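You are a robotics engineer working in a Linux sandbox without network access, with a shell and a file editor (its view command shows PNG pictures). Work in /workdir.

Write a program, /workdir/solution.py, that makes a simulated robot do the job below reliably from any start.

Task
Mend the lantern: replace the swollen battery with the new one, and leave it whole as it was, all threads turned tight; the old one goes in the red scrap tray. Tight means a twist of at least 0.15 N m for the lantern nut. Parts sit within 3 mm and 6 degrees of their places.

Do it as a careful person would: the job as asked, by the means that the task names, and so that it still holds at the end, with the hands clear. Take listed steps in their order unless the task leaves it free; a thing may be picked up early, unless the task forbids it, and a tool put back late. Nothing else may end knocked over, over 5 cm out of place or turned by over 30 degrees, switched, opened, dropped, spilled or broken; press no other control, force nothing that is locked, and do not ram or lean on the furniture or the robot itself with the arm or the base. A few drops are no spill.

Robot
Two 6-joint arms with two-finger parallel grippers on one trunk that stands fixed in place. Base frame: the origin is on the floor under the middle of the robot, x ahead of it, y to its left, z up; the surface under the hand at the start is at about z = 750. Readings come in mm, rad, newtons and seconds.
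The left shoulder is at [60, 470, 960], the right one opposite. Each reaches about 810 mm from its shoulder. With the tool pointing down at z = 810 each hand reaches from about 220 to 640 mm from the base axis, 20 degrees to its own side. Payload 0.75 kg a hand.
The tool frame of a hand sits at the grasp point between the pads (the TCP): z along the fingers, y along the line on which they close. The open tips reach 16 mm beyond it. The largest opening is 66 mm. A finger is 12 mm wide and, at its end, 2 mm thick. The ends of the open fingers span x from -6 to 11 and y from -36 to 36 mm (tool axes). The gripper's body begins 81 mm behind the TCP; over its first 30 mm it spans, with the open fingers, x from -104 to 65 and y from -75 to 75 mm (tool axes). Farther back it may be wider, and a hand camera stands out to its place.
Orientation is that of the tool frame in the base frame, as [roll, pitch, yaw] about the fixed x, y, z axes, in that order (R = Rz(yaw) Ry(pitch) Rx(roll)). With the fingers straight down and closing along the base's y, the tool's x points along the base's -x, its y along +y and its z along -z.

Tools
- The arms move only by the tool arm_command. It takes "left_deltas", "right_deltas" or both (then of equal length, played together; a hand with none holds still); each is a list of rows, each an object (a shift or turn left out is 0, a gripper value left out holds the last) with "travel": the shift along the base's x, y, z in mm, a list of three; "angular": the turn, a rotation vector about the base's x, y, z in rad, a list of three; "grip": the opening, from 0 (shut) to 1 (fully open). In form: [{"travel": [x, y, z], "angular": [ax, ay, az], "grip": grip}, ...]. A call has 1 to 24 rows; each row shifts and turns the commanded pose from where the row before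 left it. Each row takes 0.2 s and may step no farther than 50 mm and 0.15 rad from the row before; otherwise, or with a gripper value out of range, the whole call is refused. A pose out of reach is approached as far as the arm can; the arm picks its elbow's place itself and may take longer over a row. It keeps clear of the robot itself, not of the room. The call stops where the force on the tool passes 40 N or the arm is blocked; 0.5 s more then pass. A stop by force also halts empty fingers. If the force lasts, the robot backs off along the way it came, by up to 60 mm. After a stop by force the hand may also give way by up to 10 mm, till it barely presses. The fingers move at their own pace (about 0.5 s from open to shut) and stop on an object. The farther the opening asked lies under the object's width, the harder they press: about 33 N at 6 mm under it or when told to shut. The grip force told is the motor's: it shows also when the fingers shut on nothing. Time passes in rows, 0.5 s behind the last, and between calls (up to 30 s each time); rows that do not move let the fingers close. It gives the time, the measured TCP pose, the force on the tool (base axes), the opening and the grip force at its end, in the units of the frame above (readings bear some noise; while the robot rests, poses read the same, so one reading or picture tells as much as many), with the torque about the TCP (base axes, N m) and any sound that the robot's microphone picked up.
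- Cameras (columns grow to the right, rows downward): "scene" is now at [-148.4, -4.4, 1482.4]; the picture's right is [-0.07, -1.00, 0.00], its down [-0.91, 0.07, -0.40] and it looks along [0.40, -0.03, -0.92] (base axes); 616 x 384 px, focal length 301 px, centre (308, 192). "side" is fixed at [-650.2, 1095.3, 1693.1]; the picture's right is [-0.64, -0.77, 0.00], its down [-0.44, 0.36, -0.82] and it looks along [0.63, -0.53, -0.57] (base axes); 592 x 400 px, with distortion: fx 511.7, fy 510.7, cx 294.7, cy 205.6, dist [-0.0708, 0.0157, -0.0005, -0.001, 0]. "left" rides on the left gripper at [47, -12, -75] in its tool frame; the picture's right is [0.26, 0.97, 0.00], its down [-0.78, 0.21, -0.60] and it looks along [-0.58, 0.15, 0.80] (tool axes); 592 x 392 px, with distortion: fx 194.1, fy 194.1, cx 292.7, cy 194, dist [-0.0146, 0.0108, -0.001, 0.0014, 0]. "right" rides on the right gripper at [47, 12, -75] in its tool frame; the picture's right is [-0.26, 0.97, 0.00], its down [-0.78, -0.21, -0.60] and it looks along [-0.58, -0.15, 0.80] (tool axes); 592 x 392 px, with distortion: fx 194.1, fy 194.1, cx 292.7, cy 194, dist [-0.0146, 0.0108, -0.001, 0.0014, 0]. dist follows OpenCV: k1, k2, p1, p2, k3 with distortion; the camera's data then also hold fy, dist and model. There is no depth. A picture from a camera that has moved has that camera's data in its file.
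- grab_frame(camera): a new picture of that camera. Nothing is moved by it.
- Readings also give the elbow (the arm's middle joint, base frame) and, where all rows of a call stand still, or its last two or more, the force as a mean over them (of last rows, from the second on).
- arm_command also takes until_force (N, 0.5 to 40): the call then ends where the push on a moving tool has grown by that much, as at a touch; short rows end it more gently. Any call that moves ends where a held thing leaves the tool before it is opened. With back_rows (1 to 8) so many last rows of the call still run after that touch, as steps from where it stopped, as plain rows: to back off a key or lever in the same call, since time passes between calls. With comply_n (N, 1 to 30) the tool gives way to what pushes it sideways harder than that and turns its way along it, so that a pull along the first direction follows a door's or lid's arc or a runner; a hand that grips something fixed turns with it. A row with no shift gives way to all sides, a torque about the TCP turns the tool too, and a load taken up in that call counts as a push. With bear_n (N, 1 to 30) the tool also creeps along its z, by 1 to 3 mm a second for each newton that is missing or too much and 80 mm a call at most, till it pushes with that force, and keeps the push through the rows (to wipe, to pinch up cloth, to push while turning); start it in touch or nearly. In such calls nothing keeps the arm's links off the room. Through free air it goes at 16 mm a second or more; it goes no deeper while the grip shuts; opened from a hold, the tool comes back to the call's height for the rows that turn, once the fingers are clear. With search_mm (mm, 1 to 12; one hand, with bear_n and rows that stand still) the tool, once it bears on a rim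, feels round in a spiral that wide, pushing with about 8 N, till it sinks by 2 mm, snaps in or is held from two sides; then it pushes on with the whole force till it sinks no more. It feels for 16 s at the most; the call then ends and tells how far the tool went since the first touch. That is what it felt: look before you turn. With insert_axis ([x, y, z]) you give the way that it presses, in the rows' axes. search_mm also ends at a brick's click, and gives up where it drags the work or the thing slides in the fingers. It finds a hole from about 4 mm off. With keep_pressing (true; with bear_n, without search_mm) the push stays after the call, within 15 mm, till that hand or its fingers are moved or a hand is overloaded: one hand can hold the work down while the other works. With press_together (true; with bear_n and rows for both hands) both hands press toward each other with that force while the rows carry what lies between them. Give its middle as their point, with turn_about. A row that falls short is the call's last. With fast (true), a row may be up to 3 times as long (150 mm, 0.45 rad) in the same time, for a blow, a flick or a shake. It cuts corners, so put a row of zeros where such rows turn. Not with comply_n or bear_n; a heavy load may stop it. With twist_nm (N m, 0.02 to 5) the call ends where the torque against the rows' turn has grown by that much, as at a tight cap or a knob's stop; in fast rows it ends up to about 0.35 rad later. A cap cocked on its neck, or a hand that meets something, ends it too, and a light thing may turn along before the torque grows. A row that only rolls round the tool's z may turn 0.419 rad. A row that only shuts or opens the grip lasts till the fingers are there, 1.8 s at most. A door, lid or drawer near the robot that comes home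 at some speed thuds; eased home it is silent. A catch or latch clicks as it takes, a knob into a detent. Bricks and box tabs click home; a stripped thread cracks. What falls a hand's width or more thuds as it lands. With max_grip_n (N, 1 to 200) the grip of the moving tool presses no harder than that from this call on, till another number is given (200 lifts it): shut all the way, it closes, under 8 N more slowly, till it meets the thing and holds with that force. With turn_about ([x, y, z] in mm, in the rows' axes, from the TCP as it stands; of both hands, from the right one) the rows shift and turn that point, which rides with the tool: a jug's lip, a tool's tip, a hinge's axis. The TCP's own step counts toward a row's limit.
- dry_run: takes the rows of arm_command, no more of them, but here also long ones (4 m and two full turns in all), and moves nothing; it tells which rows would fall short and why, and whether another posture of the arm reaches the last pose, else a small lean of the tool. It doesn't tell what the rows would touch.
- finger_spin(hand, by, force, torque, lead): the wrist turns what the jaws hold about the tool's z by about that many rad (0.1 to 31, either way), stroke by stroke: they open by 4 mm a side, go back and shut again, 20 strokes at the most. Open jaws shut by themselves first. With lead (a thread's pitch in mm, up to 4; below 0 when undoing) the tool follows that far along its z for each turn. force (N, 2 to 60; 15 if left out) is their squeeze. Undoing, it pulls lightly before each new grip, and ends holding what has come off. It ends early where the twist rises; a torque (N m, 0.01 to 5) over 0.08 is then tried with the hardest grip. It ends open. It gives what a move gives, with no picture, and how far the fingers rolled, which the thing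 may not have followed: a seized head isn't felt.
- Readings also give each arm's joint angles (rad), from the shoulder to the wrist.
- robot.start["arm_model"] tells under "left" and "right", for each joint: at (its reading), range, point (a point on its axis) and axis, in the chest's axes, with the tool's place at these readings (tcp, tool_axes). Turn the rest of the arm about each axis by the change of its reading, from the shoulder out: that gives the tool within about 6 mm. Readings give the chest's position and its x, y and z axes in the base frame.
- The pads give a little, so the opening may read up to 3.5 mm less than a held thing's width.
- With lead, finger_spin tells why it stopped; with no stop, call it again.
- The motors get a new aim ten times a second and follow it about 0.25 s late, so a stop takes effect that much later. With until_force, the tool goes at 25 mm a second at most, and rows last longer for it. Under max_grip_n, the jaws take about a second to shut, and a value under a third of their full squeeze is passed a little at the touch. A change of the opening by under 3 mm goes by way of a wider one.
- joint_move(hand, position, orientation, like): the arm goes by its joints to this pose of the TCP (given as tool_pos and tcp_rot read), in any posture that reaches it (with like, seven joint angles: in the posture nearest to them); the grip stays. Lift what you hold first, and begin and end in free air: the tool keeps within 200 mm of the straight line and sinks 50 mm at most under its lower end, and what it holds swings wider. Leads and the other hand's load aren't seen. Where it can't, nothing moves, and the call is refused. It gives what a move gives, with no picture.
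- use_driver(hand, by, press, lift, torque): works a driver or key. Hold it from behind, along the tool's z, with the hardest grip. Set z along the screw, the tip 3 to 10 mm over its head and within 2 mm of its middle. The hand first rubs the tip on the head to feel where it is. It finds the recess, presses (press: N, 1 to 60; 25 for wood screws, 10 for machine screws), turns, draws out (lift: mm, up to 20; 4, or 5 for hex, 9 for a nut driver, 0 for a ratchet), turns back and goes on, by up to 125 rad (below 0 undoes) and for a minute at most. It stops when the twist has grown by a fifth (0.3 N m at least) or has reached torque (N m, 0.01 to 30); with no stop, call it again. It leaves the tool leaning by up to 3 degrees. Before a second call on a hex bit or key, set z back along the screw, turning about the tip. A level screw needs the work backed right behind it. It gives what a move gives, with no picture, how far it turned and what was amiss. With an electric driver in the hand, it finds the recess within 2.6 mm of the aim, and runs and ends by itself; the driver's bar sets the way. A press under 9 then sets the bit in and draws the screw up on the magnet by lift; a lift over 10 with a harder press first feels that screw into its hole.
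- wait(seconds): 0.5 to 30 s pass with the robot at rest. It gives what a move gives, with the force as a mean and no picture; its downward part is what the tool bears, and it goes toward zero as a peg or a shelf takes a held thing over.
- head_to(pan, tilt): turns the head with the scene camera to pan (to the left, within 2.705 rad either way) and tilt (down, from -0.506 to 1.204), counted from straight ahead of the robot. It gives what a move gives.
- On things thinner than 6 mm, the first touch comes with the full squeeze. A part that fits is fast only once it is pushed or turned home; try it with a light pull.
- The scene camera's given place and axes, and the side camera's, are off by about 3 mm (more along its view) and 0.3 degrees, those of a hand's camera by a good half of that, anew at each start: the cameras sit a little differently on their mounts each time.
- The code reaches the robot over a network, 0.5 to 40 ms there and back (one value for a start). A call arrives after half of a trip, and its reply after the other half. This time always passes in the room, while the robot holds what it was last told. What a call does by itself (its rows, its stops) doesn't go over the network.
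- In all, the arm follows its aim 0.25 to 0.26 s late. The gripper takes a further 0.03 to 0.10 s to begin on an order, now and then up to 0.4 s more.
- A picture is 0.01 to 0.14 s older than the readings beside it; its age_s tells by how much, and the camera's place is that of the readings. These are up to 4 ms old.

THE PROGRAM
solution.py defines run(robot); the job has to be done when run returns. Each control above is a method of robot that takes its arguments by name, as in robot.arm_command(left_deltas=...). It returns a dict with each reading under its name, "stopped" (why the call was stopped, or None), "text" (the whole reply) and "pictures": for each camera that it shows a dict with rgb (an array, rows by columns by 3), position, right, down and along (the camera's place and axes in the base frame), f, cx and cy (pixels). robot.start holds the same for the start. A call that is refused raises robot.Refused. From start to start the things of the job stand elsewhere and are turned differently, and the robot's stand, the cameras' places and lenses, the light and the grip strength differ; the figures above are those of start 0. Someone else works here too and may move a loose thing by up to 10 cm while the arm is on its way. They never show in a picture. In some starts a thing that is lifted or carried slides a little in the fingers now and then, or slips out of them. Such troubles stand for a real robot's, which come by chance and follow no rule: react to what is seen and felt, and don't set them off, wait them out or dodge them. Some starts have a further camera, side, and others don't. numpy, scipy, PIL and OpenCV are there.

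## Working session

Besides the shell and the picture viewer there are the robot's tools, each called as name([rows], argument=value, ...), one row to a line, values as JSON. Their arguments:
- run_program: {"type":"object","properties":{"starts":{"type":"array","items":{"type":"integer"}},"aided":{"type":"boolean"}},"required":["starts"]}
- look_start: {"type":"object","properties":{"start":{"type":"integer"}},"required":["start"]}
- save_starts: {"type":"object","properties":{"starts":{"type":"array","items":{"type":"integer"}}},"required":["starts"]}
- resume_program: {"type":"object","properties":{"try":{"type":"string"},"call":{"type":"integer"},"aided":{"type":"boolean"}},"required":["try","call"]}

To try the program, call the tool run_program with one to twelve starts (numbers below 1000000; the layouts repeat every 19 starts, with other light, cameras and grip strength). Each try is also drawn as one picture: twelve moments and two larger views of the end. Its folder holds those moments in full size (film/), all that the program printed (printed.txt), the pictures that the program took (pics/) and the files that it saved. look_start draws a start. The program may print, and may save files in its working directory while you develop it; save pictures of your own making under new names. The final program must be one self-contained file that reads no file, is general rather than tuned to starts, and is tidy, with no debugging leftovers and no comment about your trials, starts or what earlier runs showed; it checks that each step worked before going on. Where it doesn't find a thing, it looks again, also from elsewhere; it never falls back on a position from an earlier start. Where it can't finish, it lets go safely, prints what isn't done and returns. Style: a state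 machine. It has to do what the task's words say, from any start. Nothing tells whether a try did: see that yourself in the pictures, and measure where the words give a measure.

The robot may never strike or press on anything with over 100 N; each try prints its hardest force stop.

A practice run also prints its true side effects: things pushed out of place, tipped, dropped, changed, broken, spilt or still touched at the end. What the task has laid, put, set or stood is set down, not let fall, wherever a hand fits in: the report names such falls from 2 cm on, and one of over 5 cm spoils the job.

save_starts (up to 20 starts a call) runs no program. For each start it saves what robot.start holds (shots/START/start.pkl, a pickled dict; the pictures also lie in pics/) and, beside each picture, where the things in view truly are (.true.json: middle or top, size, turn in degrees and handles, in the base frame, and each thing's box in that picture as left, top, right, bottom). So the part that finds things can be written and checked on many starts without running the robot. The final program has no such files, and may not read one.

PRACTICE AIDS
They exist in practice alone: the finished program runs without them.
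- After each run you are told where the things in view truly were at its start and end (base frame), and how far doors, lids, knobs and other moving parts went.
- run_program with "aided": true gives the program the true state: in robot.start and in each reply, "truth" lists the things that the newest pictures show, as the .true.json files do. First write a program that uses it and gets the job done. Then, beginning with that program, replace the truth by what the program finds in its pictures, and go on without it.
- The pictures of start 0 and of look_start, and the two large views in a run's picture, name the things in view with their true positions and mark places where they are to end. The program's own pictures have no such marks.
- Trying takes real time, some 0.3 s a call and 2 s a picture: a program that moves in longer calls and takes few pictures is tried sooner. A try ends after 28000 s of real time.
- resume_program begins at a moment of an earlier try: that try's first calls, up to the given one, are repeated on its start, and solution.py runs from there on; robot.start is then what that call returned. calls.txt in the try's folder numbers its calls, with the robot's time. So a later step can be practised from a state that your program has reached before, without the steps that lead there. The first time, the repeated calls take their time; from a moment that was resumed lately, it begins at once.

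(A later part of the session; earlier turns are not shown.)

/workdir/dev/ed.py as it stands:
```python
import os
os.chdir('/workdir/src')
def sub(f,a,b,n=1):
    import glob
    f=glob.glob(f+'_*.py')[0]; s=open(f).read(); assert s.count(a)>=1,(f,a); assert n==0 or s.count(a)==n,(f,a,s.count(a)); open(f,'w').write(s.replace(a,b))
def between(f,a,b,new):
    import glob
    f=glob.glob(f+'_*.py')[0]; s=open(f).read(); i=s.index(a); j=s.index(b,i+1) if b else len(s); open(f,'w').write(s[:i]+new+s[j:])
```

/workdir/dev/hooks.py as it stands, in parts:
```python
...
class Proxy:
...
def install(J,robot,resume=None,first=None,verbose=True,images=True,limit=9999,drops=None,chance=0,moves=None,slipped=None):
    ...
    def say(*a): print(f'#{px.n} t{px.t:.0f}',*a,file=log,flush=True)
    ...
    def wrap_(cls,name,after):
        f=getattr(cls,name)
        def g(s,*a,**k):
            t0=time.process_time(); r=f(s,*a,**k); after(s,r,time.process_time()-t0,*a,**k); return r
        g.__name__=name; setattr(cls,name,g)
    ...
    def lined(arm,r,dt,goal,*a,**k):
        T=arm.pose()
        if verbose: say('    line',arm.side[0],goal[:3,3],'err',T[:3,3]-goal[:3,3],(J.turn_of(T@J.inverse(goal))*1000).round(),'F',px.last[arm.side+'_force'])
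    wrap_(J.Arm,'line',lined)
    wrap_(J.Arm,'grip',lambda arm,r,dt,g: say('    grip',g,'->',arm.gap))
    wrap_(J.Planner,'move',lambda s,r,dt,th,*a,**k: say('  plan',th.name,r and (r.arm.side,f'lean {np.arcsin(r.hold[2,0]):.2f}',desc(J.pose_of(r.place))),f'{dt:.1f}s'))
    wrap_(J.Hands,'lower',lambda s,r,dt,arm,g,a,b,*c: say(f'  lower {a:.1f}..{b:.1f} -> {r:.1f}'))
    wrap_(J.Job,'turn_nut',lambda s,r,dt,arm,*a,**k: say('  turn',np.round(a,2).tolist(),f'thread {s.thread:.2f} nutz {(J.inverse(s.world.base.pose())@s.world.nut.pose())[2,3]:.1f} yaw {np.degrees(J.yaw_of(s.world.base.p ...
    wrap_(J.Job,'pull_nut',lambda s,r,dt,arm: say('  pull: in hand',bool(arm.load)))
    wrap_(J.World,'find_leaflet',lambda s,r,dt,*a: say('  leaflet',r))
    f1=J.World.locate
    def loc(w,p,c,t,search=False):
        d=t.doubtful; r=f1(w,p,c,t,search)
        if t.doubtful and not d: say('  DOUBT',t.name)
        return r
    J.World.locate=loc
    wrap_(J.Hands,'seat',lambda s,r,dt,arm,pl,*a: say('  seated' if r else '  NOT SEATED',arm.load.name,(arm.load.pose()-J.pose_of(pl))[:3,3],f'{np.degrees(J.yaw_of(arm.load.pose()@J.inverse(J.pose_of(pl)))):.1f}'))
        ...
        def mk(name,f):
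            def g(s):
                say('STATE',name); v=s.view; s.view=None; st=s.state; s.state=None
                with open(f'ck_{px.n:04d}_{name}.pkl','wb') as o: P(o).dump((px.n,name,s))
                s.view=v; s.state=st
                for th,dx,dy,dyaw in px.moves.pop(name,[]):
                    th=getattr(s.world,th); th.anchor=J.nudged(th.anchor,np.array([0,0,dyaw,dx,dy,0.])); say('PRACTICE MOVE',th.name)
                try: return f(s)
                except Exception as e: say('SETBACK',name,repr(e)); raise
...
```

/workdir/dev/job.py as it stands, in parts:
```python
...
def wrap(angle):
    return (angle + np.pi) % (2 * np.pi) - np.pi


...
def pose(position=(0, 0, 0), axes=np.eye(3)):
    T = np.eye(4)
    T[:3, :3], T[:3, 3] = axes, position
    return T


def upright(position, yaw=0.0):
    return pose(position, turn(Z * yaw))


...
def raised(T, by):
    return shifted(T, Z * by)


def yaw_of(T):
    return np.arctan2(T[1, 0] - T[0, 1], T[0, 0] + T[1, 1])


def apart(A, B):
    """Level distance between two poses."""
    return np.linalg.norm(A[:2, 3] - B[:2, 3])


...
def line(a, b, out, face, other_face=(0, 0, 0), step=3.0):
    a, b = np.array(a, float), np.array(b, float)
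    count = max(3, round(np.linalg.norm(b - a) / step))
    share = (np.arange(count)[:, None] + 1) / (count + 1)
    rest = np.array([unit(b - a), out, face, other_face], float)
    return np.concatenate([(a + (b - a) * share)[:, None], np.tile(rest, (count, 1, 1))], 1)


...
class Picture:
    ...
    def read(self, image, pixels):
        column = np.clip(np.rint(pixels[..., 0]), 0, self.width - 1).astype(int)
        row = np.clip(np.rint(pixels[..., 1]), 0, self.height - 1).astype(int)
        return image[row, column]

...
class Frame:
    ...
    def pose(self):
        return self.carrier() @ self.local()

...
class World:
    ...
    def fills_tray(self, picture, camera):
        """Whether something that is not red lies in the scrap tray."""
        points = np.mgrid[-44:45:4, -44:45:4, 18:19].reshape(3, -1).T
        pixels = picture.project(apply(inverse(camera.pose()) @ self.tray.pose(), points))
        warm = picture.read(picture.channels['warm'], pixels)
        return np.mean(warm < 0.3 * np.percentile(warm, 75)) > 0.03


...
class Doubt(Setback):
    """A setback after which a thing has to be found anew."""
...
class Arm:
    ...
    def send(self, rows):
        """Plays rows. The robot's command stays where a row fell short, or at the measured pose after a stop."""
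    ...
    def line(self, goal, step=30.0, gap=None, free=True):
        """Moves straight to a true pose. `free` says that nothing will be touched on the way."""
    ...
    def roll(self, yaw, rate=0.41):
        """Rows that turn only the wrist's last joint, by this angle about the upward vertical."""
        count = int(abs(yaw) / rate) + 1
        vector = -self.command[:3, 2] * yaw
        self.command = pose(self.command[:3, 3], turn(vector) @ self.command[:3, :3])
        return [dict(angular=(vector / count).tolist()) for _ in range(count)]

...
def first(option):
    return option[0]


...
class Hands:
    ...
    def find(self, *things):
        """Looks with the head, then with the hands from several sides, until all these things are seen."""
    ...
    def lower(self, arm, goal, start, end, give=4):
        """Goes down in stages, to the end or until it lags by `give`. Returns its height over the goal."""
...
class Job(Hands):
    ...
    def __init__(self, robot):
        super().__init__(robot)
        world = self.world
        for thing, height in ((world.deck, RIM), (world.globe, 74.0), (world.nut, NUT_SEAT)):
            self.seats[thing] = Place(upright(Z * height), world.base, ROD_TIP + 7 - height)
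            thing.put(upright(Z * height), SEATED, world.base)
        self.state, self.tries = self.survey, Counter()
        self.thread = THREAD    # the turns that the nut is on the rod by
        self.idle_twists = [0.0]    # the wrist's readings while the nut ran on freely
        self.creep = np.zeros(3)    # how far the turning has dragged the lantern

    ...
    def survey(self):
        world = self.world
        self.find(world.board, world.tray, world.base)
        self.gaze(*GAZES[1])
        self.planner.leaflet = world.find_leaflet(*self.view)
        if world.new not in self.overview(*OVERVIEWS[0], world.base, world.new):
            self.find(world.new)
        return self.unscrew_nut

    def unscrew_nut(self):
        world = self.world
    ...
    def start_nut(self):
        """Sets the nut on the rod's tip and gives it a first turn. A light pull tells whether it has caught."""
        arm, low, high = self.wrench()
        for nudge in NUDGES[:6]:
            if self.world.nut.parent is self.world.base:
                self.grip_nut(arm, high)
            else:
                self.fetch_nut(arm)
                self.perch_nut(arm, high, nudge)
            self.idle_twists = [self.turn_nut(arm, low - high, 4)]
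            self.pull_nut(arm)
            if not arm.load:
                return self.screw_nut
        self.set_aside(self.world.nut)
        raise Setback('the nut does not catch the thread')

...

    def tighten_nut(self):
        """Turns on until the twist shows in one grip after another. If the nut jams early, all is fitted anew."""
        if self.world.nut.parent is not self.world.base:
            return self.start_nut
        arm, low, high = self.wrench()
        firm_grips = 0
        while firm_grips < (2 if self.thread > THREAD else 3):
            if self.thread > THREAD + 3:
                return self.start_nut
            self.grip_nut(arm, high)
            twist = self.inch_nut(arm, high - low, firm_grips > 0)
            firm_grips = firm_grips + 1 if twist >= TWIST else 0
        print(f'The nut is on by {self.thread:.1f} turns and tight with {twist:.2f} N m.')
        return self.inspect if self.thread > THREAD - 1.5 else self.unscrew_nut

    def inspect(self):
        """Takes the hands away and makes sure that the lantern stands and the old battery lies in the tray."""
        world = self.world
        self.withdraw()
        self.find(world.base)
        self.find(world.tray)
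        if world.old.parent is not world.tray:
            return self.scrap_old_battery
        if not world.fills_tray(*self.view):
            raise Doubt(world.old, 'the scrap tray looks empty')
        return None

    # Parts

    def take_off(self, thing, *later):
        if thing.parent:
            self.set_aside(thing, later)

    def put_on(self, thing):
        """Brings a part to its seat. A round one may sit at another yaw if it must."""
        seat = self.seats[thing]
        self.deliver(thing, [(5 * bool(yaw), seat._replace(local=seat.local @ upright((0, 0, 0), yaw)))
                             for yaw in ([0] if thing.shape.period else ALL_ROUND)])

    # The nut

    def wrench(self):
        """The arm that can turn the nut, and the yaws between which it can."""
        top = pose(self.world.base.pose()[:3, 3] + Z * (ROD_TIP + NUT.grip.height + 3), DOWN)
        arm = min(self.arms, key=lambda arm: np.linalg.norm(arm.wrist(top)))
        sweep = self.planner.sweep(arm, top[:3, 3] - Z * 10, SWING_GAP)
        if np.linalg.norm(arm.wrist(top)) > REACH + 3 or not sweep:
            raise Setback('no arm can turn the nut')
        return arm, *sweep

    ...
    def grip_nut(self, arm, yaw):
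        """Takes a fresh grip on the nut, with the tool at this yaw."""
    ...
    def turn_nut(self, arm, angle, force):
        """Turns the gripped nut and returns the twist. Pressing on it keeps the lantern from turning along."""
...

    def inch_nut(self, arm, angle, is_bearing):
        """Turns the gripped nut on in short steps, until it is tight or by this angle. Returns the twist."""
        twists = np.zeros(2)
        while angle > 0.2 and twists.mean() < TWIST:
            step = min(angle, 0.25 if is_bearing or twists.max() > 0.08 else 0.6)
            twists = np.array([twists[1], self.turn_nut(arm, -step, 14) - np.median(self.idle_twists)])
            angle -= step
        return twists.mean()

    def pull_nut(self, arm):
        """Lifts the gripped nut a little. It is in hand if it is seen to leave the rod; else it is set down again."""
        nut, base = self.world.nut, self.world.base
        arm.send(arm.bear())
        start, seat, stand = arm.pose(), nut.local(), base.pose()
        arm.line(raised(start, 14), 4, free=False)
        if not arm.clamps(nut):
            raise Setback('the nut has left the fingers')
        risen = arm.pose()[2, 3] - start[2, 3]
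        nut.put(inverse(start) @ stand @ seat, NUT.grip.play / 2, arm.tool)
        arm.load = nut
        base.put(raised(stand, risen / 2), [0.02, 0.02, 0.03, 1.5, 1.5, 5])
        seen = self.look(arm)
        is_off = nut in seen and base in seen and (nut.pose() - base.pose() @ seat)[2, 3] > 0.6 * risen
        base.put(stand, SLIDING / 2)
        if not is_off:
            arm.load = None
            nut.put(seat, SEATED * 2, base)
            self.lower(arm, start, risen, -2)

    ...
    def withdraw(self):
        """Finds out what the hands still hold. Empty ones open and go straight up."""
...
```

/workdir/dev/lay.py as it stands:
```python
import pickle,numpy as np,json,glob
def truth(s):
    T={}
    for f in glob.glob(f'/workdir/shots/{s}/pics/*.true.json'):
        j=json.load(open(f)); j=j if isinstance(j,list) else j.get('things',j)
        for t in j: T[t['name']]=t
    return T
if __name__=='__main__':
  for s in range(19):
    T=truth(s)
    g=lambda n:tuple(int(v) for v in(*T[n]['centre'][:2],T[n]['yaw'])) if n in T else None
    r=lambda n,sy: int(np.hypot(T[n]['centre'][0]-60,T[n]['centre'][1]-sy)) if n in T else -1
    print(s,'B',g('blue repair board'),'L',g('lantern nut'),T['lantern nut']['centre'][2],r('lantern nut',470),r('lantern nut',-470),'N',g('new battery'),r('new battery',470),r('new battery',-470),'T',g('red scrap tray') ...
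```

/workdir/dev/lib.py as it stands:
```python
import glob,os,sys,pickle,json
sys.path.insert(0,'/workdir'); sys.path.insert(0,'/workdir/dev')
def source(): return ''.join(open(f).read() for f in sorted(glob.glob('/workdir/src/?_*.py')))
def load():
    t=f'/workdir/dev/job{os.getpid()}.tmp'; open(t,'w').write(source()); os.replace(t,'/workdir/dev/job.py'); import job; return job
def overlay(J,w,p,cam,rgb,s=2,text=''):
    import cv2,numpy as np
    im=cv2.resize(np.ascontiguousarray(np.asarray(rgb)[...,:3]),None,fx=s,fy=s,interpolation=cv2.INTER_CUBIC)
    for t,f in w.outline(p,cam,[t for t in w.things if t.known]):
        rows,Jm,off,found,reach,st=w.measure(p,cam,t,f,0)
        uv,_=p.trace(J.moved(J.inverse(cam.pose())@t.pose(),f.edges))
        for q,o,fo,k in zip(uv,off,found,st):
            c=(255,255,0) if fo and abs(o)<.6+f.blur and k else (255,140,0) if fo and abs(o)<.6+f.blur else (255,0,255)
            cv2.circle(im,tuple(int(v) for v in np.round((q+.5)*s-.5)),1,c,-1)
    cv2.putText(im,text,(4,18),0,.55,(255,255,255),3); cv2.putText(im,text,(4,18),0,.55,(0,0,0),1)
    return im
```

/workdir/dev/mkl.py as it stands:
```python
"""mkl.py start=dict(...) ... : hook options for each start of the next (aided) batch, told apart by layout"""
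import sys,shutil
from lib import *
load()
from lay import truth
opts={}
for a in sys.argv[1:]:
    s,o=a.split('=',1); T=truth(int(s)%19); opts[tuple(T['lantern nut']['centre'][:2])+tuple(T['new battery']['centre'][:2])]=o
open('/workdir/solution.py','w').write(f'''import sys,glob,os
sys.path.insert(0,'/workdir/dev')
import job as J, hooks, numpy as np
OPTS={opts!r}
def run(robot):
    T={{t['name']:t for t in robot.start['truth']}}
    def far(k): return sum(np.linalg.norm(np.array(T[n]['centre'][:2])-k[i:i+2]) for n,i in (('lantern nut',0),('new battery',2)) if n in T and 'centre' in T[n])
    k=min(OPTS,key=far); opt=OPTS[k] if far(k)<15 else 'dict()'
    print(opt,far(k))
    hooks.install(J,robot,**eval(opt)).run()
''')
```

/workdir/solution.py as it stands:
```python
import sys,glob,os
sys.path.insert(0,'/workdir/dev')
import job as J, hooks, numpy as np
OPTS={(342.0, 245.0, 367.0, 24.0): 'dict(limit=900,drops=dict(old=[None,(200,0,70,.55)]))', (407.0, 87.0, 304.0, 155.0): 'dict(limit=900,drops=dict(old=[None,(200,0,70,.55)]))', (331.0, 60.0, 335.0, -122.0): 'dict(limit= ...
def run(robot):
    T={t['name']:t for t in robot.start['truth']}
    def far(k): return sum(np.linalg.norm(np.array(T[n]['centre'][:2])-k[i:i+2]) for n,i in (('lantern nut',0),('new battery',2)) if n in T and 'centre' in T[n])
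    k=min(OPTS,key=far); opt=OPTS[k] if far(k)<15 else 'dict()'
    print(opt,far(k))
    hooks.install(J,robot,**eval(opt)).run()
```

```bash
cd /workdir; cat > dev/t_tight.py <<'E'
import re,glob,sys,numpy as np
for f in sorted(glob.glob('/workdir/runs/0[12][0-9]_*/log.txt')+glob.glob('/workdir/runs/0[3-9][0-9]_*/log.txt')):
    if len(sys.argv)>1 and f.split('/')[-2][:3]<sys.argv[1]: continue
    L=open(f).read().splitlines(); raw={}
    try:
        for l in open(f.replace('log','raw')):
            m=re.match(r'#(\d+) .*-> \[(.*?)\] j',l)
            if m: raw[int(m[1])]=np.array(eval(m[2]))
    except OSError: continue
    T=[(int(m[1]),float(m[2]),float(m[3]),float(m[4]),float(m[5]),float(m[6]),float(m[7])) for l in L for m in [re.match(r'#(\d+) t\d+ +turn \[(.*?), (.*?)\] thread (\S+) nutz \S+ yaw (\S+) gap (\S+) tq (\S+)',l)] if m]
    on=[t for t in T if t[1]<0]
    if not any(t[2]>12 for t in on): continue
    idle=np.median([t[6] for t in on if t[3]<5.9]); out=[]; last=None
    for t in on:
        if t[3]<5.95: last=t; continue
        new=t[0]-last[0]>1 if last else True
        d=np.linalg.norm((raw[t[0]]-raw[t[0]-1])[:2]) if t[0]-1 in raw else -1
        out.append((f'|y{t[4]:.0f} ' if new else '')+f'{t[3]:.2f}:{100*(t[6]-idle):.0f}'+(f'g{t[5]:.0f}' if t[5]<25.6 else '')+(f'm{d:.0f}' if d>1.5 else '')); last=t
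    print(f.split('/')[-2],f'y0 {T[0][4]:.0f} idle {idle:.2f}',*out)
E
python dev/t_tight.py 015
```

```text
016_start1 y0 135 idle 0.12
016_start10 y0 126 idle 0.06 5.95:12 5.99:16 6.03:8 6.07:11 6.11:9 6.15:16 6.19:16 6.23:26 6.27:24
016_start11 y0 98 idle 0.06 6.01:4 6.11:9 6.20:21 6.24:23 6.28:22 6.32:30 6.36:34
016_start12 y0 99 idle 0.07 6.04:4 6.13:12 6.17:11 6.21:15 6.25:23 6.29:15 6.33:24 6.37:15 6.41:21
016_start14 y0 82 idle 0.04 6.01:4 6.11:12 6.15:25 6.19:14 6.23:20 6.26:20 6.30:33 6.34:28
016_start2 y0 117 idle 0.01 6.01:2 6.10:22 6.14:30 6.18:14 6.22:26m2 6.26:44g26m4 6.30:8g24m2 6.34:28g23m3 |y108 6.47:22 6.51:32 6.55:26
016_start3 y0 95 idle 0.05 6.00:2 |y89 6.10:14 6.14:9 6.18:10 6.22:16 6.26:12 6.30:14 6.34:14 6.37:25 6.41:24
016_start7 y0 98 idle 0.08 6.01:1 6.10:12 6.14:4 6.18:10 6.22:12 6.26:9 6.30:8 6.34:19 6.38:12m2 6.42:16g25m2 6.46:25g24m2 6.50:40g24m4
017_start15 y0 105 idle 0.05 |y104 5.99:5 6.09:17 6.12:30 |y103 6.16:19 6.20:37 |y103 6.23:23m3 6.27:33m3
017_start18 y0 67 idle 0.06 |y67 5.99:-4 6.08:3 6.18:29 6.22:12 |y67 6.26:11 6.30:30 |y66 6.33:15m3 6.37:26m3
017_start20 y0 135 idle 0.04 |y136 6.00:4 6.09:21 6.13:36 |y136 6.16:12 6.20:38 |y135 6.24:11 6.28:42
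017_start22 y0 95 idle 0.04 |y86 5.99:2 6.08:15 6.12:31 |y86 6.16:8 6.20:8 6.24:11 6.28:11 6.32:18 6.36:20 6.40:28
017_start33 y0 82 idle 0.04 |y79 6.00:4 6.09:8 6.18:26 6.22:34 |y78 6.26:20 6.30:36 |y78 6.34:4 6.37:44
020_start17 y0 69 idle 0.05 |y67 5.99:-2 6.09:19
023_start38 y0 87 idle 0.01 |y86 5.99:2 6.09:16 6.13:27 |y85 6.17:8 6.20:34 6.24:42 |y85 6.28:42
023_start42 y0 -65 idle 0.05 |y-66 5.99:3 6.08:17 6.12:17 6.16:30 |y-66 6.20:33 6.24:52 |y-67 6.27:25 6.31:39
023_start49 y0 -83 idle 0.05 |y-84 6.00:-6 6.09:1 6.19:24 6.22:34 |y-85 6.26:0 6.30:13 6.34:10 6.38:16 6.42:15 6.46:20 6.50:23
027_start44 y0 -82 idle 0.06 |y-84 5.99:4 6.09:11 6.13:4 6.17:23 6.21:31 |y-85 6.24:11 6.28:15m2 6.32:7m3 6.36:17 6.40:17 6.44:21 6.48:25
029_start30 y0 -83 idle 0.07 |y-88 5.99:4 6.09:14 6.13:22 6.17:34 |y-89 6.20:40 |y-89 6.24:40
029_start36 y0 68 idle 0.03 |y67 5.99:-5 6.09:17 6.12:31 |y67 6.16:13 6.20:29 |y66 6.23:39 6.28:28m3
029_start42 y0 -65 idle 0.05 |y-68 5.99:2 6.08:19 6.12:29 |y-69 6.16:32 6.20:44 |y-69 6.23:21m2 6.27:36m3
029_start53 y0 -75 idle 0.08 |y-76 5.99:-2 6.08:9 6.18:22 6.22:14m4 6.26:17g25m2 6.30:14g25m3 6.34:3g23m2 |y-93 6.47:21g25m7 6.51:13g24m2 |y-98 6.65:27m5 6.69:17g24m4 |y-90 6.82:25m6 6.86:14g24m3 |y-92 6.99:26m7 7.04:18g24m3 |y-99 7.07:31 7.11:21m3
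```

```bash
cd /workdir/dev; python - <<'E'
from ed import *
between('h',"    def tighten_nut(self):","    # Parts",'''    def tighten_nut(self):
        """Turns on until the twist shows in several grips. If the nut jams early, all is fitted anew."""
        if self.world.nut.parent is not self.world.base:
            return self.start_nut
        arm, low, high = self.wrench()
        while len(self.firm_twists) < (2 if self.thread > THREAD else 3):
            if self.thread > THREAD + 3:
                return self.start_nut
            self.grip_nut(arm, high)
            self.inch_nut(arm, high - low)
        print(f'The nut is on by {self.thread:.1f} turns and tight with {np.mean(self.firm_twists):.2f} N m.')
        return self.inspect if self.thread > THREAD - 1.5 else self.unscrew_nut

    def turn_back(self):
        """Lifts the lantern by its nut and gives it the yaw that it had at first."""
        base, (arm, low, high) = self.world.base, self.wrench()
        self.grip_nut(arm, (low + high) / 2)
        start, angle = arm.pose(), self.lost_yaw()
        arm.line(raised(start, 12), 4, free=False)
        arm.send(arm.roll(angle, 0.08) + [STILL])
        self.lower(arm, start @ upright((0, 0, 0), -angle), 12, -2)
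        base.put(base.pose() @ upright((0, 0, 0), angle), 2 * SLIDING)
        return self.inspect

    def inspect(self):
        """Takes the hands away and makes sure that the lantern stands and the old battery lies in the tray."""
        world = self.world
        self.withdraw()
        self.find(world.base)
        if abs(self.lost_yaw()) > 0.25 and self.tries['turn_back'] < 3:
            return self.turn_back
        self.find(world.tray)
        if world.old.parent is not world.tray:
            return self.scrap_old_battery
        if not world.fills_tray(*self.view):
            raise Doubt(world.old, 'the scrap tray looks empty')
        return None

''')
between('h',"    def inch_nut(","    def pull_nut(",'''    def inch_nut(self, arm, angle):
        """Turns the gripped nut on in short steps, until it is tight, the fingers roll off it or the angle is used."""
        start, gap, twists = arm.pose(), arm.gap, [0.0]
        while angle > 0.2:
            is_bearing = self.firm_twists or max(twists[-2:]) > 0.08 or self.thread > THREAD - 0.4
            step = min(angle, 0.25 if is_bearing else 0.6)
            twists.append(self.turn_nut(arm, -step, 14) - np.median(self.idle_twists))
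            angle = 0 if apart(arm.pose(), start) > 4 or arm.gap < gap - 1.3 else angle - step
            twist = np.mean(twists[-2:]) if angle else max(twists[-3:])
            if twist >= TWIST:
                return self.firm_twists.append(twist)

''')
sub('h',"""        self.creep = np.zeros(3)""","""        self.firm_twists = []    # the twists that the nut has withstood
        self.first_yaw = 0.0    # the lantern's
        self.creep = np.zeros(3)""")
sub('h',"""            self.find(world.new)
        return self.unscrew_nut
""","""            self.find(world.new)
        self.first_yaw = yaw_of(world.base.pose())
        return self.unscrew_nut
""")
sub('h',"""            self.idle_twists = [self.turn_nut(arm, low - high, 4)]
""","""            self.idle_twists, self.firm_twists = [self.turn_nut(arm, low - high, 4)], []
""")
sub('h',"""    # The nut

""","""    def lost_yaw(self):
        \"\"\"By how much the lantern has to be turned to stand as it did.\"\"\"
        return wrap(2 * (self.first_yaw - yaw_of(self.world.base.pose()))) / 2

    # The nut

""")
E
cd /workdir; grep -E "STATE|SETBACK|RETRIEVED|PRACTICE|plan|lower|DOUBT|seated" runs/029_start26/log.txt | cut -c1-190 | sed -n '/PRACTICE/,$p' | head -70
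```

```text
#278 t392 PRACTICE DROP new lift 209 far 32
#278 t392 SETBACK fit_new_battery Setback('practice drop')
#291 t436 RETRIEVED new battery None [610.  214.2 767.6] axis [ 97. -25.   1.] truly ([612.0, 194.0, 769.0], 'yaw', -99.0, 'tilt', 90)
#291 t436 STATE fit_new_battery
#291 t436   plan new battery None 0.8s
#291 t436   plan new battery ('left', 'lean -1.19', '[348.4  24.5 773. ] y179.3 t90.0') 3.0s
#298 t472   lower 22.0..0.0 -> 19.8
#298 t472 SETBACK fit_new_battery Doubt('the fingers were held up over the new battery')
#336 t675 RETRIEVED new battery None [619.4 211.8 768. ] axis [ 98. -20.   1.] truly ([612.0, 194.0, 769.0], 'yaw', -99.0, 'tilt', 90)
#336 t675 STATE fit_new_battery
#336 t675   plan new battery None 0.7s
#336 t675   plan new battery ('left', 'lean -1.19', '[348.4  24.6 773. ] y179.3 t90.0') 2.7s
#344 t711   lower 22.0..0.0 -> 18.3
#344 t711 SETBACK fit_new_battery Doubt('the fingers were held up over the new battery')
#429 t1165 SETBACK recover Setback('not found: new battery')
#450 t1279 RETRIEVED new battery None [620.9 209.7 766.8] axis [ 97. -25.   0.] truly ([613.0, 191.0, 769.0], 'yaw', -100.0, 'tilt', 90)
#450 t1279 STATE fit_new_battery
#450 t1279   plan new battery None 0.7s
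#450 t1279   plan new battery ('left', 'lean -1.19', '[348.4  24.6 773. ] y-0.7 t90.0') 2.7s
#460 t1319   lower 22.0..0.0 -> 21.7
#460 t1319 SETBACK fit_new_battery Doubt('the fingers were held up over the new battery')
#530 t1702 RETRIEVED new battery None [616.6 183.4 766.3] axis [ 98. -18.  -1.] truly ([613.0, 190.0, 769.0], 'yaw', -100.0, 'tilt', 90)
#530 t1702 STATE fit_new_battery
#530 t1702   plan new battery None 0.7s
#530 t1702   plan new battery ('left', 'lean -1.19', '[348.3  24.5 773. ] y179.3 t90.0') 2.7s
#545 t1743   lower 22.0..0.0 -> 0.5
#552 t1749 SETBACK fit_new_battery Setback('the new battery is not well in hand')
#557 t1757 STATE fit_new_battery
#557 t1757   plan new battery None 0.2s
#557 t1757   plan new battery ('left', 'lean -1.19', '[348.3  24.5 773. ] y179.3 t90.0') 2.8s
#567 t1777   lower 20.0..-10.0 -> -13.1
#568 t1777   seated new battery [  0.4   1.4 -13. ] -0.1
#572 t1782   plan new battery ('right', 'lean 0.80', '[348.2  13.5 756. ] y44.3 t0.0') 1.4s
#579 t1798 SETBACK fit_new_battery Setback('the goal has moved')
#587 t1811 STATE fit_new_battery
#587 t1811   plan new battery None 5.2s
#587 t1811   plan new battery ('left', 'lean 1.57', '[398.9  -7.1 773. ] y-90.8 t90.0') 3.4s
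#598 t1838   lower 22.0..0.0 -> -1.4
#603 t1843   plan new battery ('left', 'lean 1.55', '[398.8  -7.1 773. ] y-90.8 t90.0') 3.3s
#611 t1858   lower 20.0..-10.0 -> 0.6
#612 t1858   seated new battery [ 0.3 -1.   0.4] -0.2
#616 t1863   plan new battery ('left', 'lean 0.80', '[387.9  -6.9 756. ] y89.2 t0.0') 2.0s
#626 t1880   lower 22.0..0.0 -> 1.1
#635 t1888   plan new battery ('left', 'lean 0.78', '[387.9  -6.9 756. ] y89.2 t0.0') 0.5s
#649 t1908   lower 20.0..-10.0 -> -0.5
#650 t1908   seated new battery [ 1.3 -2.6 -0.4] -0.4
#654 t1912   plan new battery ('left', 'lean 0.00', '[362.5 159.4 761. ] y-80.2 t0.0') 0.0s
#666 t1933   lower 22.0..0.0 -> -1.6
#675 t1940   plan new battery ('left', 'lean -0.00', '[362.6 159.5 761. ] y-80.2 t0.0') 0.0s
#694 t1970   lower 57.0..-10.0 -> -0.1
#695 t1970   seated new battery [ 1.  -1.6  0.4] -0.0
#699 t1974 STATE fit_deck
#699 t1974   plan lantern deck ('left', 'lean -0.40', '[367.1 133.8 806. ] y-80.4 t0.0') 0.0s
#711 t1990   lower 22.0..0.0 -> 0.9
#717 t1995   plan lantern deck ('left', 'lean -0.41', '[366.9 133.6 806. ] y-80.4 t0.0') 0.0s
#744 t2029   lower 106.0..-10.0 -> -0.3
#745 t2029   seated lantern deck [ 0.8 -0.3 -0.1] -0.2
#749 t2033 STATE fit_globe
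#749 t2033   plan lantern globe ('left', 'lean 0.00', '[367.2 132.7 830. ] y-80.1 t0.0') 0.0s
#759 t2046   lower 22.0..0.0 -> 1.1
#769 t2054   plan lantern globe ('left', 'lean 0.01', '[367.1 132.9 830. ] y-80.3 t0.0') 0.0s
#795 t2087   lower 82.0..-10.0 -> -1.0
#796 t2087   seated lantern globe [ 1.4 -1.  -0.5] -0.6
#800 t2091 STATE start_nut
#811 t2106   lower 22.0..0.0 -> 0.9
#827 t2126   lower 8.0..-4.0 -> -1.4
#828 t2126   seated lantern nut [ 0.3  1.7 -1.4] -0.1
#835 t2132   lower 8.0..-4.0 -> -1.5
#836 t2132   seated lantern nut [ 0.5  1.5 -1.6] -0.5
#842 t2138   lower 8.0..-4.0 -> -1.4
```

```bash
cd /workdir/dev; python - <<'E'
s=open('hooks.py').read()
s=s.replace("""                    th=getattr(s.world,th); th.anchor""","""                    if th=='first_yaw': s.first_yaw+=dyaw; continue
                    th=getattr(s.world,th); th.anchor""")
s=s.replace("""    wrap_(J.Job,'pull_nut'""","""    wrap_(J.Job,'inch_nut',lambda s,r,dt,*a: say('  firm',np.round(s.firm_twists,2).tolist()))
    wrap_(J.Job,'lost_yaw',lambda s,r,dt: say(f'  lost yaw {r:.2f}'))
    wrap_(J.Job,'pull_nut'""")
open('hooks.py','w').write(s)
E
python mkl.py "53=dict(limit=900)" "2=dict(limit=900,moves=dict(remove_globe=[('first_yaw',0,0,.35)]))" "7=dict(limit=900,moves=dict(remove_globe=[('first_yaw',0,0,-.35)]))" "44=dict(limit=900)" "47=dict(limit=900,drops=dict(new=[(200,0,30,.55)]))"
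```

```text
(no output)
```

run_program(starts=[53,2,7,44,47], aided=true)

```text
start 53: the program ran to its end; ended at 746 s after 551 calls; force stops 0; side effects: none; picture: runs/030_start53/film.png
truly, at the start (base frame, mm): lantern base middle [357.0, 118.0, 830.0], turned -75.0 degrees; new battery middle [333.0, -15.0, 788.0], turned -118.0 degrees; lantern deck middle [358.0, 118.0, 845.0], turned -75.0 degrees; lantern globe middle [358.0, 118.0, 864.0], turned -75.0 degrees; lantern nut middle [358.0, 118.0, 906.0], turned -75.0 degrees; red scrap tray inside top [447.0, -163.0, 754.0], turned -85.0 degrees; blue repair board middle [366.0, 152.0, 754.0], turned -90.0 degrees; red scrap tray middle [447.0, -163.0, 765.0], turned -85.0 degrees; red tester clip middle [584.0, 252.0, 755.0], turned -98.0 degrees; black tester clip middle [596.0, 310.0, 755.0], turned -56.0 degrees; red probe plug middle [595.0, 224.0, 754.0], turned -98.0 degrees; black probe lead middle [596.0, 219.0, 754.0]; driver chip middle [533.0, 130.0, 751.0], turned -50.0 degrees; black probe plug middle [624.0, 298.0, 754.0], turned -56.0 degrees; faulty led board middle [637.0, 212.0, 778.0], turned -104.0 degrees; red probe lead middle [555.0, 112.0, 753.0]
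truly, at the end (base frame, mm): lantern base middle [350.0, 126.0, 830.0], turned -80.0 degrees; new battery middle [347.0, 151.0, 793.0], turned -80.0 degrees; lantern deck middle [351.0, 126.0, 845.0], turned -80.0 degrees; lantern globe middle [352.0, 126.0, 864.0], turned -81.0 degrees; lantern nut middle [351.0, 126.0, 906.0], turned 112.0 degrees; swollen battery middle [450.0, -161.0, 786.0], turned 28.0 degrees; red scrap tray inside top [448.0, -163.0, 754.0], turned -85.0 degrees; lantern leaflet middle [363.0, 643.0, 883.0], turned -93.0 degrees; short stand iron plug middle [537.0, -530.0, 801.0], turned 90.0 degrees; iron strip switch middle [536.0, -475.0, 781.0], turned to -12.0 degrees (shut -12.0, open 12.0); spring stand iron plug middle [537.0, -590.0, 801.0], turned 90.0 degrees; black crocodile clip middle [523.0, 561.0, 754.0], turned 176.0 degrees; blue repair board middle [366.0, 152.0, 754.0], turned -90.0 degrees
truly, parts that move: iron strip switch turns from -12 (shut) to 12 (open) degrees: -12 at the start, -12 to -12 on the way, -12 at the end; tweezer leaf turns from 0 (shut) to 4 (open) degrees: -0 at the start, -0 to -0 on the way, -0 at the end; pump release button slides from 0 (shut) to 3 (open) mm: -0 at the start, -0 to -0 on the way, -0 at the end
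dict(limit=900) 0.0
The nut is on by 6.3 turns and tight with 0.24 N m.
The lantern is mended.

start 2: the program ran to its end; ended at 741 s after 532 calls; force stops 0; side effects: none; picture: runs/030_start2/film.png
truly, at the start (base frame, mm): lantern base middle [352.0, 116.0, 830.0], turned -62.0 degrees; new battery middle [365.0, 225.0, 788.0], turned -45.0 degrees; lantern deck middle [353.0, 117.0, 845.0], turned -62.0 degrees; lantern globe middle [353.0, 117.0, 864.0], turned -62.0 degrees; lantern nut middle [353.0, 117.0, 906.0], turned -62.0 degrees; red scrap tray inside top [377.0, -139.0, 754.0], turned -97.0 degrees; red scrap tray middle [377.0, -139.0, 765.0], turned -97.0 degrees; blue repair board middle [328.0, 162.0, 754.0], turned -87.0 degrees; tweezers middle [479.0, 22.0, 755.0], turned 76.0 degrees; tweezer leaf middle [481.0, 9.0, 754.0], turned to -0.0 degrees (shut 0.0, open 4.0); driver chip middle [483.0, 130.0, 751.0], turned -50.0 degrees; red probe lead middle [505.0, 112.0, 753.0]; black tester clip middle [546.0, 309.0, 755.0], turned -56.0 degrees; red tester clip middle [534.0, 252.0, 755.0], turned -98.0 degrees; red test probe middle [544.0, 96.0, 755.0], turned 97.0 degrees; red probe plug middle [545.0, 224.0, 754.0], turned -98.0 degrees
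truly, at the end (base frame, mm): lantern base middle [344.0, 117.0, 830.0], turned -42.0 degrees; new battery middle [326.0, 135.0, 793.0], turned -42.0 degrees; lantern deck middle [345.0, 118.0, 845.0], turned -43.0 degrees; lantern globe middle [345.0, 118.0, 864.0], turned -44.0 degrees; lantern nut middle [345.0, 117.0, 906.0], turned 147.0 degrees; swollen battery middle [378.0, -139.0, 786.0], turned -142.0 degrees; red scrap tray inside top [377.0, -139.0, 754.0], turned -97.0 degrees; lantern leaflet middle [305.0, 608.0, 883.0], turned -89.0 degrees; short stand iron plug middle [487.0, -530.0, 801.0], turned 90.0 degrees; iron strip switch middle [486.0, -475.0, 781.0], turned to -12.0 degrees (shut -12.0, open 12.0); spring stand iron plug middle [487.0, -590.0, 801.0], turned 90.0 degrees; black crocodile clip middle [473.0, 561.0, 754.0], turned 176.0 degrees; green hook clip middle [489.0, 605.0, 753.0], turned 99.0 degrees; yellow hook clip middle [501.0, 607.0, 753.0], turned 96.0 degrees; red hook clip middle [515.0, 596.0, 753.0], turned 103.0 degrees; black tester clip middle [546.0, 309.0, 755.0], turned -56.0 degrees
truly, parts that move: tweezer leaf turns from 0 (shut) to 4 (open) degrees: -0 at the start, -0 to -0 on the way, -0 at the end; iron strip switch turns from -12 (shut) to 12 (open) degrees: -12 at the start, -12 to -12 on the way, -12 at the end; pump release button slides from 0 (shut) to 3 (open) mm: -0 at the start, -0 to -0 on the way, -0 at the end
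dict(limit=900,moves=dict(remove_globe=[('first_yaw',0,0,.35)])) 0.0
The nut is on by 6.3 turns and tight with 0.29 N m.
The lantern is mended.

start 7: the program ran to its end; ended at 810 s after 599 calls; force stops 0; side effects: none; picture: runs/030_start7/film.png
truly, at the start (base frame, mm): lantern base middle [366.0, 134.0, 830.0], turned -82.0 degrees; new battery middle [497.0, 258.0, 788.0], turned 24.0 degrees; lantern deck middle [367.0, 134.0, 845.0], turned -82.0 degrees; lantern globe middle [367.0, 134.0, 864.0], turned -82.0 degrees; lantern nut middle [367.0, 134.0, 906.0], turned -82.0 degrees; red scrap tray inside top [475.0, -197.0, 754.0], turned -82.0 degrees; blue repair board middle [419.0, 145.0, 754.0], turned -91.0 degrees; black tester clip middle [646.0, 309.0, 755.0], turned -56.0 degrees; red tester clip middle [634.0, 252.0, 755.0], turned -98.0 degrees; lantern leaflet middle [414.0, 630.0, 883.0], turned -93.0 degrees; red probe plug middle [645.0, 224.0, 754.0], turned -98.0 degrees; black probe lead middle [646.0, 219.0, 754.0]; black probe plug middle [674.0, 297.0, 754.0], turned -56.0 degrees; driver chip middle [583.0, 130.0, 751.0], turned -50.0 degrees; red scrap tray middle [475.0, -197.0, 765.0], turned -82.0 degrees; faulty led board middle [687.0, 212.0, 778.0], turned -104.0 degrees
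truly, at the end (base frame, mm): lantern base middle [365.0, 138.0, 830.0], turned -103.0 degrees; new battery middle [371.0, 164.0, 793.0], turned -102.0 degrees; lantern deck middle [366.0, 138.0, 845.0], turned -102.0 degrees; lantern globe middle [366.0, 138.0, 864.0], turned -104.0 degrees; lantern nut middle [366.0, 138.0, 906.0], turned 79.0 degrees; swollen battery middle [479.0, -194.0, 786.0], turned -149.0 degrees; red scrap tray inside top [476.0, -197.0, 754.0], turned -82.0 degrees; lantern leaflet middle [414.0, 630.0, 883.0], turned -93.0 degrees; short stand iron plug middle [587.0, -530.0, 801.0], turned 90.0 degrees; iron strip switch middle [586.0, -475.0, 781.0], turned to -12.0 degrees (shut -12.0, open 12.0); spring stand iron plug middle [587.0, -590.0, 801.0], turned 90.0 degrees; red scrap tray middle [476.0, -197.0, 765.0], turned -82.0 degrees
truly, parts that move: iron strip switch turns from -12 (shut) to 12 (open) degrees: -12 at the start, -12 to -12 on the way, -12 at the end; tweezer leaf turns from 0 (shut) to 4 (open) degrees: -0 at the start, -0 to -0 on the way, -0 at the end; pump release button slides from 0 (shut) to 3 (open) mm: -0 at the start, -0 to -0 on the way, -0 at the end
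dict(limit=900,moves=dict(remove_globe=[('first_yaw',0,0,-.35)])) 0.0
start_nut: the lantern nut is not where it was
The nut is on by 6.2 turns and tight with 0.28 N m.
The lantern is mended.

start 44: the program ran to its end; ended at 815 s after 584 calls; force stops 0; side effects: none; picture: runs/030_start44/film.png
truly, at the start (base frame, mm): lantern base middle [335.0, 29.0, 830.0], turned -81.0 degrees; new battery middle [458.0, 102.0, 788.0], turned -54.0 degrees; lantern deck middle [336.0, 30.0, 845.0], turned -81.0 degrees; lantern globe middle [336.0, 30.0, 864.0], turned -81.0 degrees; lantern nut middle [336.0, 30.0, 906.0], turned -81.0 degrees; red scrap tray inside top [442.0, -274.0, 754.0], turned -91.0 degrees; blue repair board middle [380.0, 50.0, 754.0], turned -90.0 degrees; red scrap tray middle [442.0, -274.0, 765.0], turned -91.0 degrees; tweezers middle [529.0, -78.0, 755.0], turned 76.0 degrees; tweezer leaf middle [531.0, -91.0, 754.0], turned to -0.0 degrees (shut 0.0, open 4.0); driver chip middle [533.0, 30.0, 751.0], turned -50.0 degrees; red probe lead middle [555.0, 12.0, 753.0]; red tester clip middle [584.0, 152.0, 755.0], turned -98.0 degrees; black probe lead middle [596.0, 119.0, 754.0]; red probe plug middle [595.0, 124.0, 754.0], turned -98.0 degrees; black tester clip middle [596.0, 210.0, 755.0], turned -56.0 degrees
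truly, at the end (base frame, mm): lantern base middle [331.0, 38.0, 830.0], turned -82.0 degrees; new battery middle [329.0, 64.0, 793.0], turned -82.0 degrees; lantern deck middle [332.0, 38.0, 845.0], turned -82.0 degrees; lantern globe middle [333.0, 38.0, 864.0], turned -82.0 degrees; lantern nut middle [332.0, 38.0, 906.0], turned 43.0 degrees; swollen battery middle [444.0, -273.0, 786.0], turned -113.0 degrees; red scrap tray inside top [443.0, -274.0, 754.0], turned -91.0 degrees; lantern leaflet middle [359.0, 506.0, 883.0], turned -89.0 degrees; red scrap tray middle [443.0, -274.0, 765.0], turned -91.0 degrees; iron strip switch middle [536.0, -575.0, 781.0], turned to -12.0 degrees (shut -12.0, open 12.0); short stand iron plug middle [537.0, -630.0, 801.0], turned 90.0 degrees
truly, parts that move: tweezer leaf turns from 0 (shut) to 4 (open) degrees: -0 at the start, -0 to -0 on the way, -0 at the end; iron strip switch turns from -12 (shut) to 12 (open) degrees: -12 at the start, -12 to -12 on the way, -12 at the end; pump plunger slides from 0 (shut) to 40 (open) mm: -0 at the start, -0 to -0 on the way, -0 at the end
dict(limit=900) 0.0
The nut is on by 6.5 turns and tight with 0.28 N m.
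The lantern is mended.

start 47: the program ran to its end; ended at 1087 s after 755 calls; force stops 0; side effects: none; picture: runs/030_start47/film.png
truly, at the start (base frame, mm): lantern base middle [402.0, 46.0, 830.0], turned -56.0 degrees; new battery middle [368.0, -116.0, 788.0], turned 0.0 degrees; lantern deck middle [403.0, 46.0, 845.0], turned -56.0 degrees; lantern globe middle [403.0, 46.0, 864.0], turned -56.0 degrees; lantern nut middle [403.0, 46.0, 906.0], turned -56.0 degrees; red scrap tray inside top [443.0, -321.0, 754.0], turned -74.0 degrees; red scrap tray middle [443.0, -321.0, 765.0], turned -74.0 degrees; blue repair board middle [425.0, 4.0, 754.0], turned -90.0 degrees; tweezers middle [579.0, -128.0, 755.0], turned 76.0 degrees; tweezer leaf middle [581.0, -141.0, 754.0], turned to -0.0 degrees (shut 0.0, open 4.0); lantern leaflet middle [428.0, 474.0, 883.0], turned -88.0 degrees; red probe lead middle [605.0, -38.0, 753.0]; empty bulb housing middle [650.0, -372.0, 769.0], turned 71.0 degrees; red tester clip middle [634.0, 102.0, 755.0], turned -98.0 degrees; red test probe middle [644.0, -54.0, 755.0], turned 97.0 degrees; black tester clip middle [646.0, 160.0, 755.0], turned -56.0 degrees
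truly, at the end (base frame, mm): lantern base middle [398.0, 49.0, 830.0], turned -57.0 degrees; new battery middle [384.0, 71.0, 793.0], turned -57.0 degrees; lantern deck middle [398.0, 49.0, 845.0], turned -56.0 degrees; lantern globe middle [399.0, 49.0, 864.0], turned -56.0 degrees; lantern nut middle [398.0, 49.0, 906.0], turned 159.0 degrees; swollen battery middle [445.0, -321.0, 786.0], turned -164.0 degrees; red scrap tray inside top [443.0, -321.0, 754.0], turned -74.0 degrees; lantern leaflet middle [428.0, 474.0, 883.0], turned -88.0 degrees; red scrap tray middle [443.0, -321.0, 765.0], turned -74.0 degrees; black crocodile clip middle [573.0, 411.0, 754.0], turned 176.0 degrees
truly, parts that move: tweezer leaf turns from 0 (shut) to 4 (open) degrees: -0 at the start, -0 to -0 on the way, -0 at the end; iron strip switch turns from -12 (shut) to 12 (open) degrees: -12 at the start, -12 to -12 on the way, -12 at the end; pump release button slides from 0 (shut) to 3 (open) mm: -0 at the start, -0 to -0 on the way, -0 at the end
dict(limit=900,drops=dict(new=[(200,0,30,.55)])) 0.0
fit_new_battery: practice drop
fit_new_battery: the goal has moved
The nut is on by 6.4 turns and tight with 0.23 N m.
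The lantern is mended.
```

```bash
cd /workdir; python dev/t_tight.py 030; for r in 030_start7 029_start30; do grep -B7 -A12 "SETBACK start_nut" runs/$r/log.txt | grep -v "  line" | cut -c1-200; grep -E "seated lantern nut|plan lantern nut" runs/$r/log.txt | head -3; done
```

```text
030_start2 y0 -63 idle 0.01 |y-66 5.99:-1 6.03:5 6.07:10 6.11:21 6.15:13 6.19:23 6.23:42 |y-67 6.26:28m3 6.30:30m3
030_start44 y0 -81 idle 0.04 |y-81 5.99:4 6.03:8 6.07:11 6.11:8 6.15:22 6.19:26 |y-81 6.22:25 6.26:45 |y-82 6.30:14 6.34:12 6.38:10 6.42:15 6.46:14 6.50:22 6.54:24
030_start47 y0 -55 idle 0.04 5.98:6 6.02:4 6.06:1 6.10:6 6.14:15 6.18:26 |y-54 6.21:25 6.25:10m2 6.29:22m3 |y-56 6.33:11 6.37:31
030_start53 y0 -75 idle 0.07 |y-78 5.99:-2 6.03:4 6.07:6 6.11:16 6.15:24 |y-78 6.19:34 6.23:26m3 |y-79 6.26:28 6.30:14m3
030_start7 y0 -82 idle 0.05 5.98:2 6.02:5 6.06:14 6.10:26 |y-85 6.13:29 6.17:40 |y-85 6.21:19 6.25:34
#398 t530 STATE start_nut
#401 t534   look l [483.1  89.2 946.1] y-45.8 t0.2 g38.0 0.1s | board[ 1.5 -3.2  0.5]-1 nut[ 1.7 -3.4 -0. ]0
#403 t536   DOUBT lantern nut
#403 t536   look l [490.   82.6 811.9] y-45.8 t0.2 g38.0 0.2s | board[ 1.5 -3.2  0.5]-1
#403 t536 SETBACK start_nut Doubt('the lantern nut is not where it was')
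#403 t536 RECOVER
#405 t538     grip 38.0 -> 38.0
#411 t547   look head 0.4s | board? tray[ 1.1 -4.5  0. ]-0 swo[ 1.9 -5.1 -0. ]-1 base[ 3.4 -2.9  0.5]0 deck[ 1.8 -3.   0.2]0 globe[ 2.2 -2.7  0.1]0 new[ 2.1 -3.2  0.4]-0
#413 t549   look head 0.4s | board? tray[ 1.1 -4.5  0. ]-0 swo[ 1.9 -5.1 -0. ]-1 base[ 3.4 -3.   0.5]0 deck[ 1.8 -3.1  0.2]0 globe[ 2.1 -2.7  0.1]0 new[ 2.1 -3.3  0.4]-0
#416 t554   look r [ 515.9 -195.6  941.8] y-0.0 t0.5 g66.0 0.3s | board? tray[ 1.  -4.5  0. ]-0 swo[ 1.7 -5.2 -0. ]-1
#109 t158   plan lantern nut ('left', 'lean -0.00', '[489.7  80.8 756. ] y134.3 t0.0') 1.8s
#121 t177   seated lantern nut [ 0.5  0.  -0.1] 0.0
#466 t623   seated lantern nut [ 0.   0.7 -0.9] 0.1
#455 t755 STATE start_nut
#458 t759   look l [372.2 240.  947.1] y-18.1 t0.7 g37.9 0.2s | board[0.7 0.  0.5]0 base[ 2.5 -0.   0.5]0 deck[0.6 0.2 0.4]0 globe[ 0.9 -0.5 -0. ]0 new[ 1.5 -0.2  0.3]0 nut[-0.2  0.1  0. ]0
#460 t761   DOUBT lantern nut
#460 t761   look l [371.3 239.8 814. ] y-18.3 t0.2 g37.9 0.2s | board[0.7 0.  0.5]0
#460 t761 SETBACK start_nut Doubt('the lantern nut is not where it was')
#460 t761 RECOVER
#462 t763     grip 38 -> 37.9
#468 t772   look head 0.4s | board? tray[ 1.4 -1.   0. ]1 swo[ 0.9 -0.8  1.5]-32 tilt90/90 base[2.5 0.3 0.5]0 deck[0.6 0.4 0.4]0 globe[ 0.9 -0.3 -0.1]0 new[1.5 0.1 0.4]0
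#470 t773   look head 0.4s | board? tray[ 1.3 -0.9  0. ]1 swo[ 0.8 -0.7  1.5]-32 tilt90/90 base[2.4 0.5 0.5]0 deck[0.5 0.5 0.4]0 globe[ 0.8 -0.2 -0.1]0 new[1.5 0.2 0.3]0
#473 t778   look l [339.1 287.4 946.5] y0.2 t0.4 g66.0 0.4s | board[0.8 0.  0.5]0 base[2.4 0.5 0.5]0 deck[0.6 0.6 0.4]0 globe[ 0.8 -0.1 -0.1]0 new[1.5 0.3 0.3]0 nut[ 0.4 -0.5  0. ]0
#473 t778 RETRIEVED lantern nut None [365.4 305.5 756. ] axis [  0.   0. 100.] truly ([365.0, 306.0, 764.0], 'yaw', 96.0, 'tilt', 0)
#473 t778 STATE start_nut
#117 t171   plan lantern nut ('left', 'lean -0.00', '[370.  239.1 756. ] y-175.9 t0.0') 1.1s
#128 t187   seated lantern nut [ 1.2  0.1 -0.7] 0.1
#499 t813   seated lantern nut [-0.4  1.3 -2.4] 0.1
```

```bash
cd /workdir; cat dev/events.py | head -30; for r in runs/0{16,17,23,27,29,30}_*; do grep -H -E "left the fingers|slid in|not well in hand|STOP.*(left|slip)" $r/log.txt | grep -v "turn failed" | cut -c6-190; done
```

```text
"""jumps of things that no hand was near"""
import sys
from vw import *
np.set_printoptions(linewidth=200,suppress=True,precision=0)
for run in sys.argv[1:]:
    last={}; tools=[]; print(run)
    for v in views(run):
        if v['tool'] is not None: tools.append((v['n'],v['tool'][:3,3]))
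        for n,t in v['truth'].items():
            c=t.get('centre',t.get('top'))
            if c is None: continue
            c=np.array(c)
            if n in last and np.linalg.norm(c-last[n][1])>6:
                near=min([np.linalg.norm(p-q) for k,p in tools if k>=last[n][0] for q in (c,last[n][1])],default=999)
                if near>62 and not (n in('lantern base','lantern deck','lantern globe','swollen battery','new battery') and np.linalg.norm(c-last[n][1])<20 and near<170): print('  ',last[n][0],'->',v['n'],n,last[n][1],c-last[n][1],'near',round(near),'tilt',t.get('tilt'))
            last[n]=(v['n'],c)
016_start14/log.txt:#240 t317 SETBACK scrap_old_battery Setback('the swollen battery has left the fingers')
016_start14/log.txt:   #241 arm_command STOP/SOUND stopped in row 1 (right hand): the held thing left the tool; the commanded pose is now the measured one None
017_start13/log.txt:#163 t220 SETBACK remove_deck Setback('the lantern deck has left the fingers')
017_start13/log.txt:   #164 arm_command STOP/SOUND stopped in row 1 (left hand): the held thing left the tool; the commanded pose is now the measured one None
017_start17/log.txt:   #301 arm_command STOP/SOUND stopped in row 9 (left hand): the held thing left the tool; the commanded pose is now the measured one None
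017_start20/log.txt:#284 t405 SETBACK scrap_old_battery Setback('the swollen battery is not well in hand')
017_start20/log.txt:#455 t625 SETBACK start_nut Setback('the lantern nut is not well in hand')
017_start22/log.txt:#208 t263 SETBACK remove_deck Setback('the lantern deck slid in the fingers')
017_start22/log.txt:   #266 arm_command STOP/SOUND stopped in row 8 (left hand): the held thing left the tool; the commanded pose is now the measured one None
023_start45/log.txt:   #139 arm_command STOP/SOUND stopped in row 13 (left hand): the held thing left the tool; the commanded pose is now the measured one None
023_start53/log.txt:   #101 arm_command STOP/SOUND stopped in row 2 (left hand): the held thing left the tool; the commanded pose is now the measured one None
027_start47/log.txt:   #464 arm_command STOP/SOUND stopped in row 9 (left hand): the held thing left the tool; the commanded pose is now the measured one None
027_start47/log.txt:#588 t807 SETBACK fit_globe Setback('the lantern globe slid in the fingers')
029_start26/log.txt:#552 t1749 SETBACK fit_new_battery Setback('the new battery is not well in hand')
029_start53/log.txt:#178 t252 SETBACK remove_deck Setback('the lantern deck has left the fingers')
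029_start53/log.txt:   #599 arm_command STOP/SOUND stopped in row 1 (left hand): the held thing left the tool; the commanded pose is now the measured one None
```

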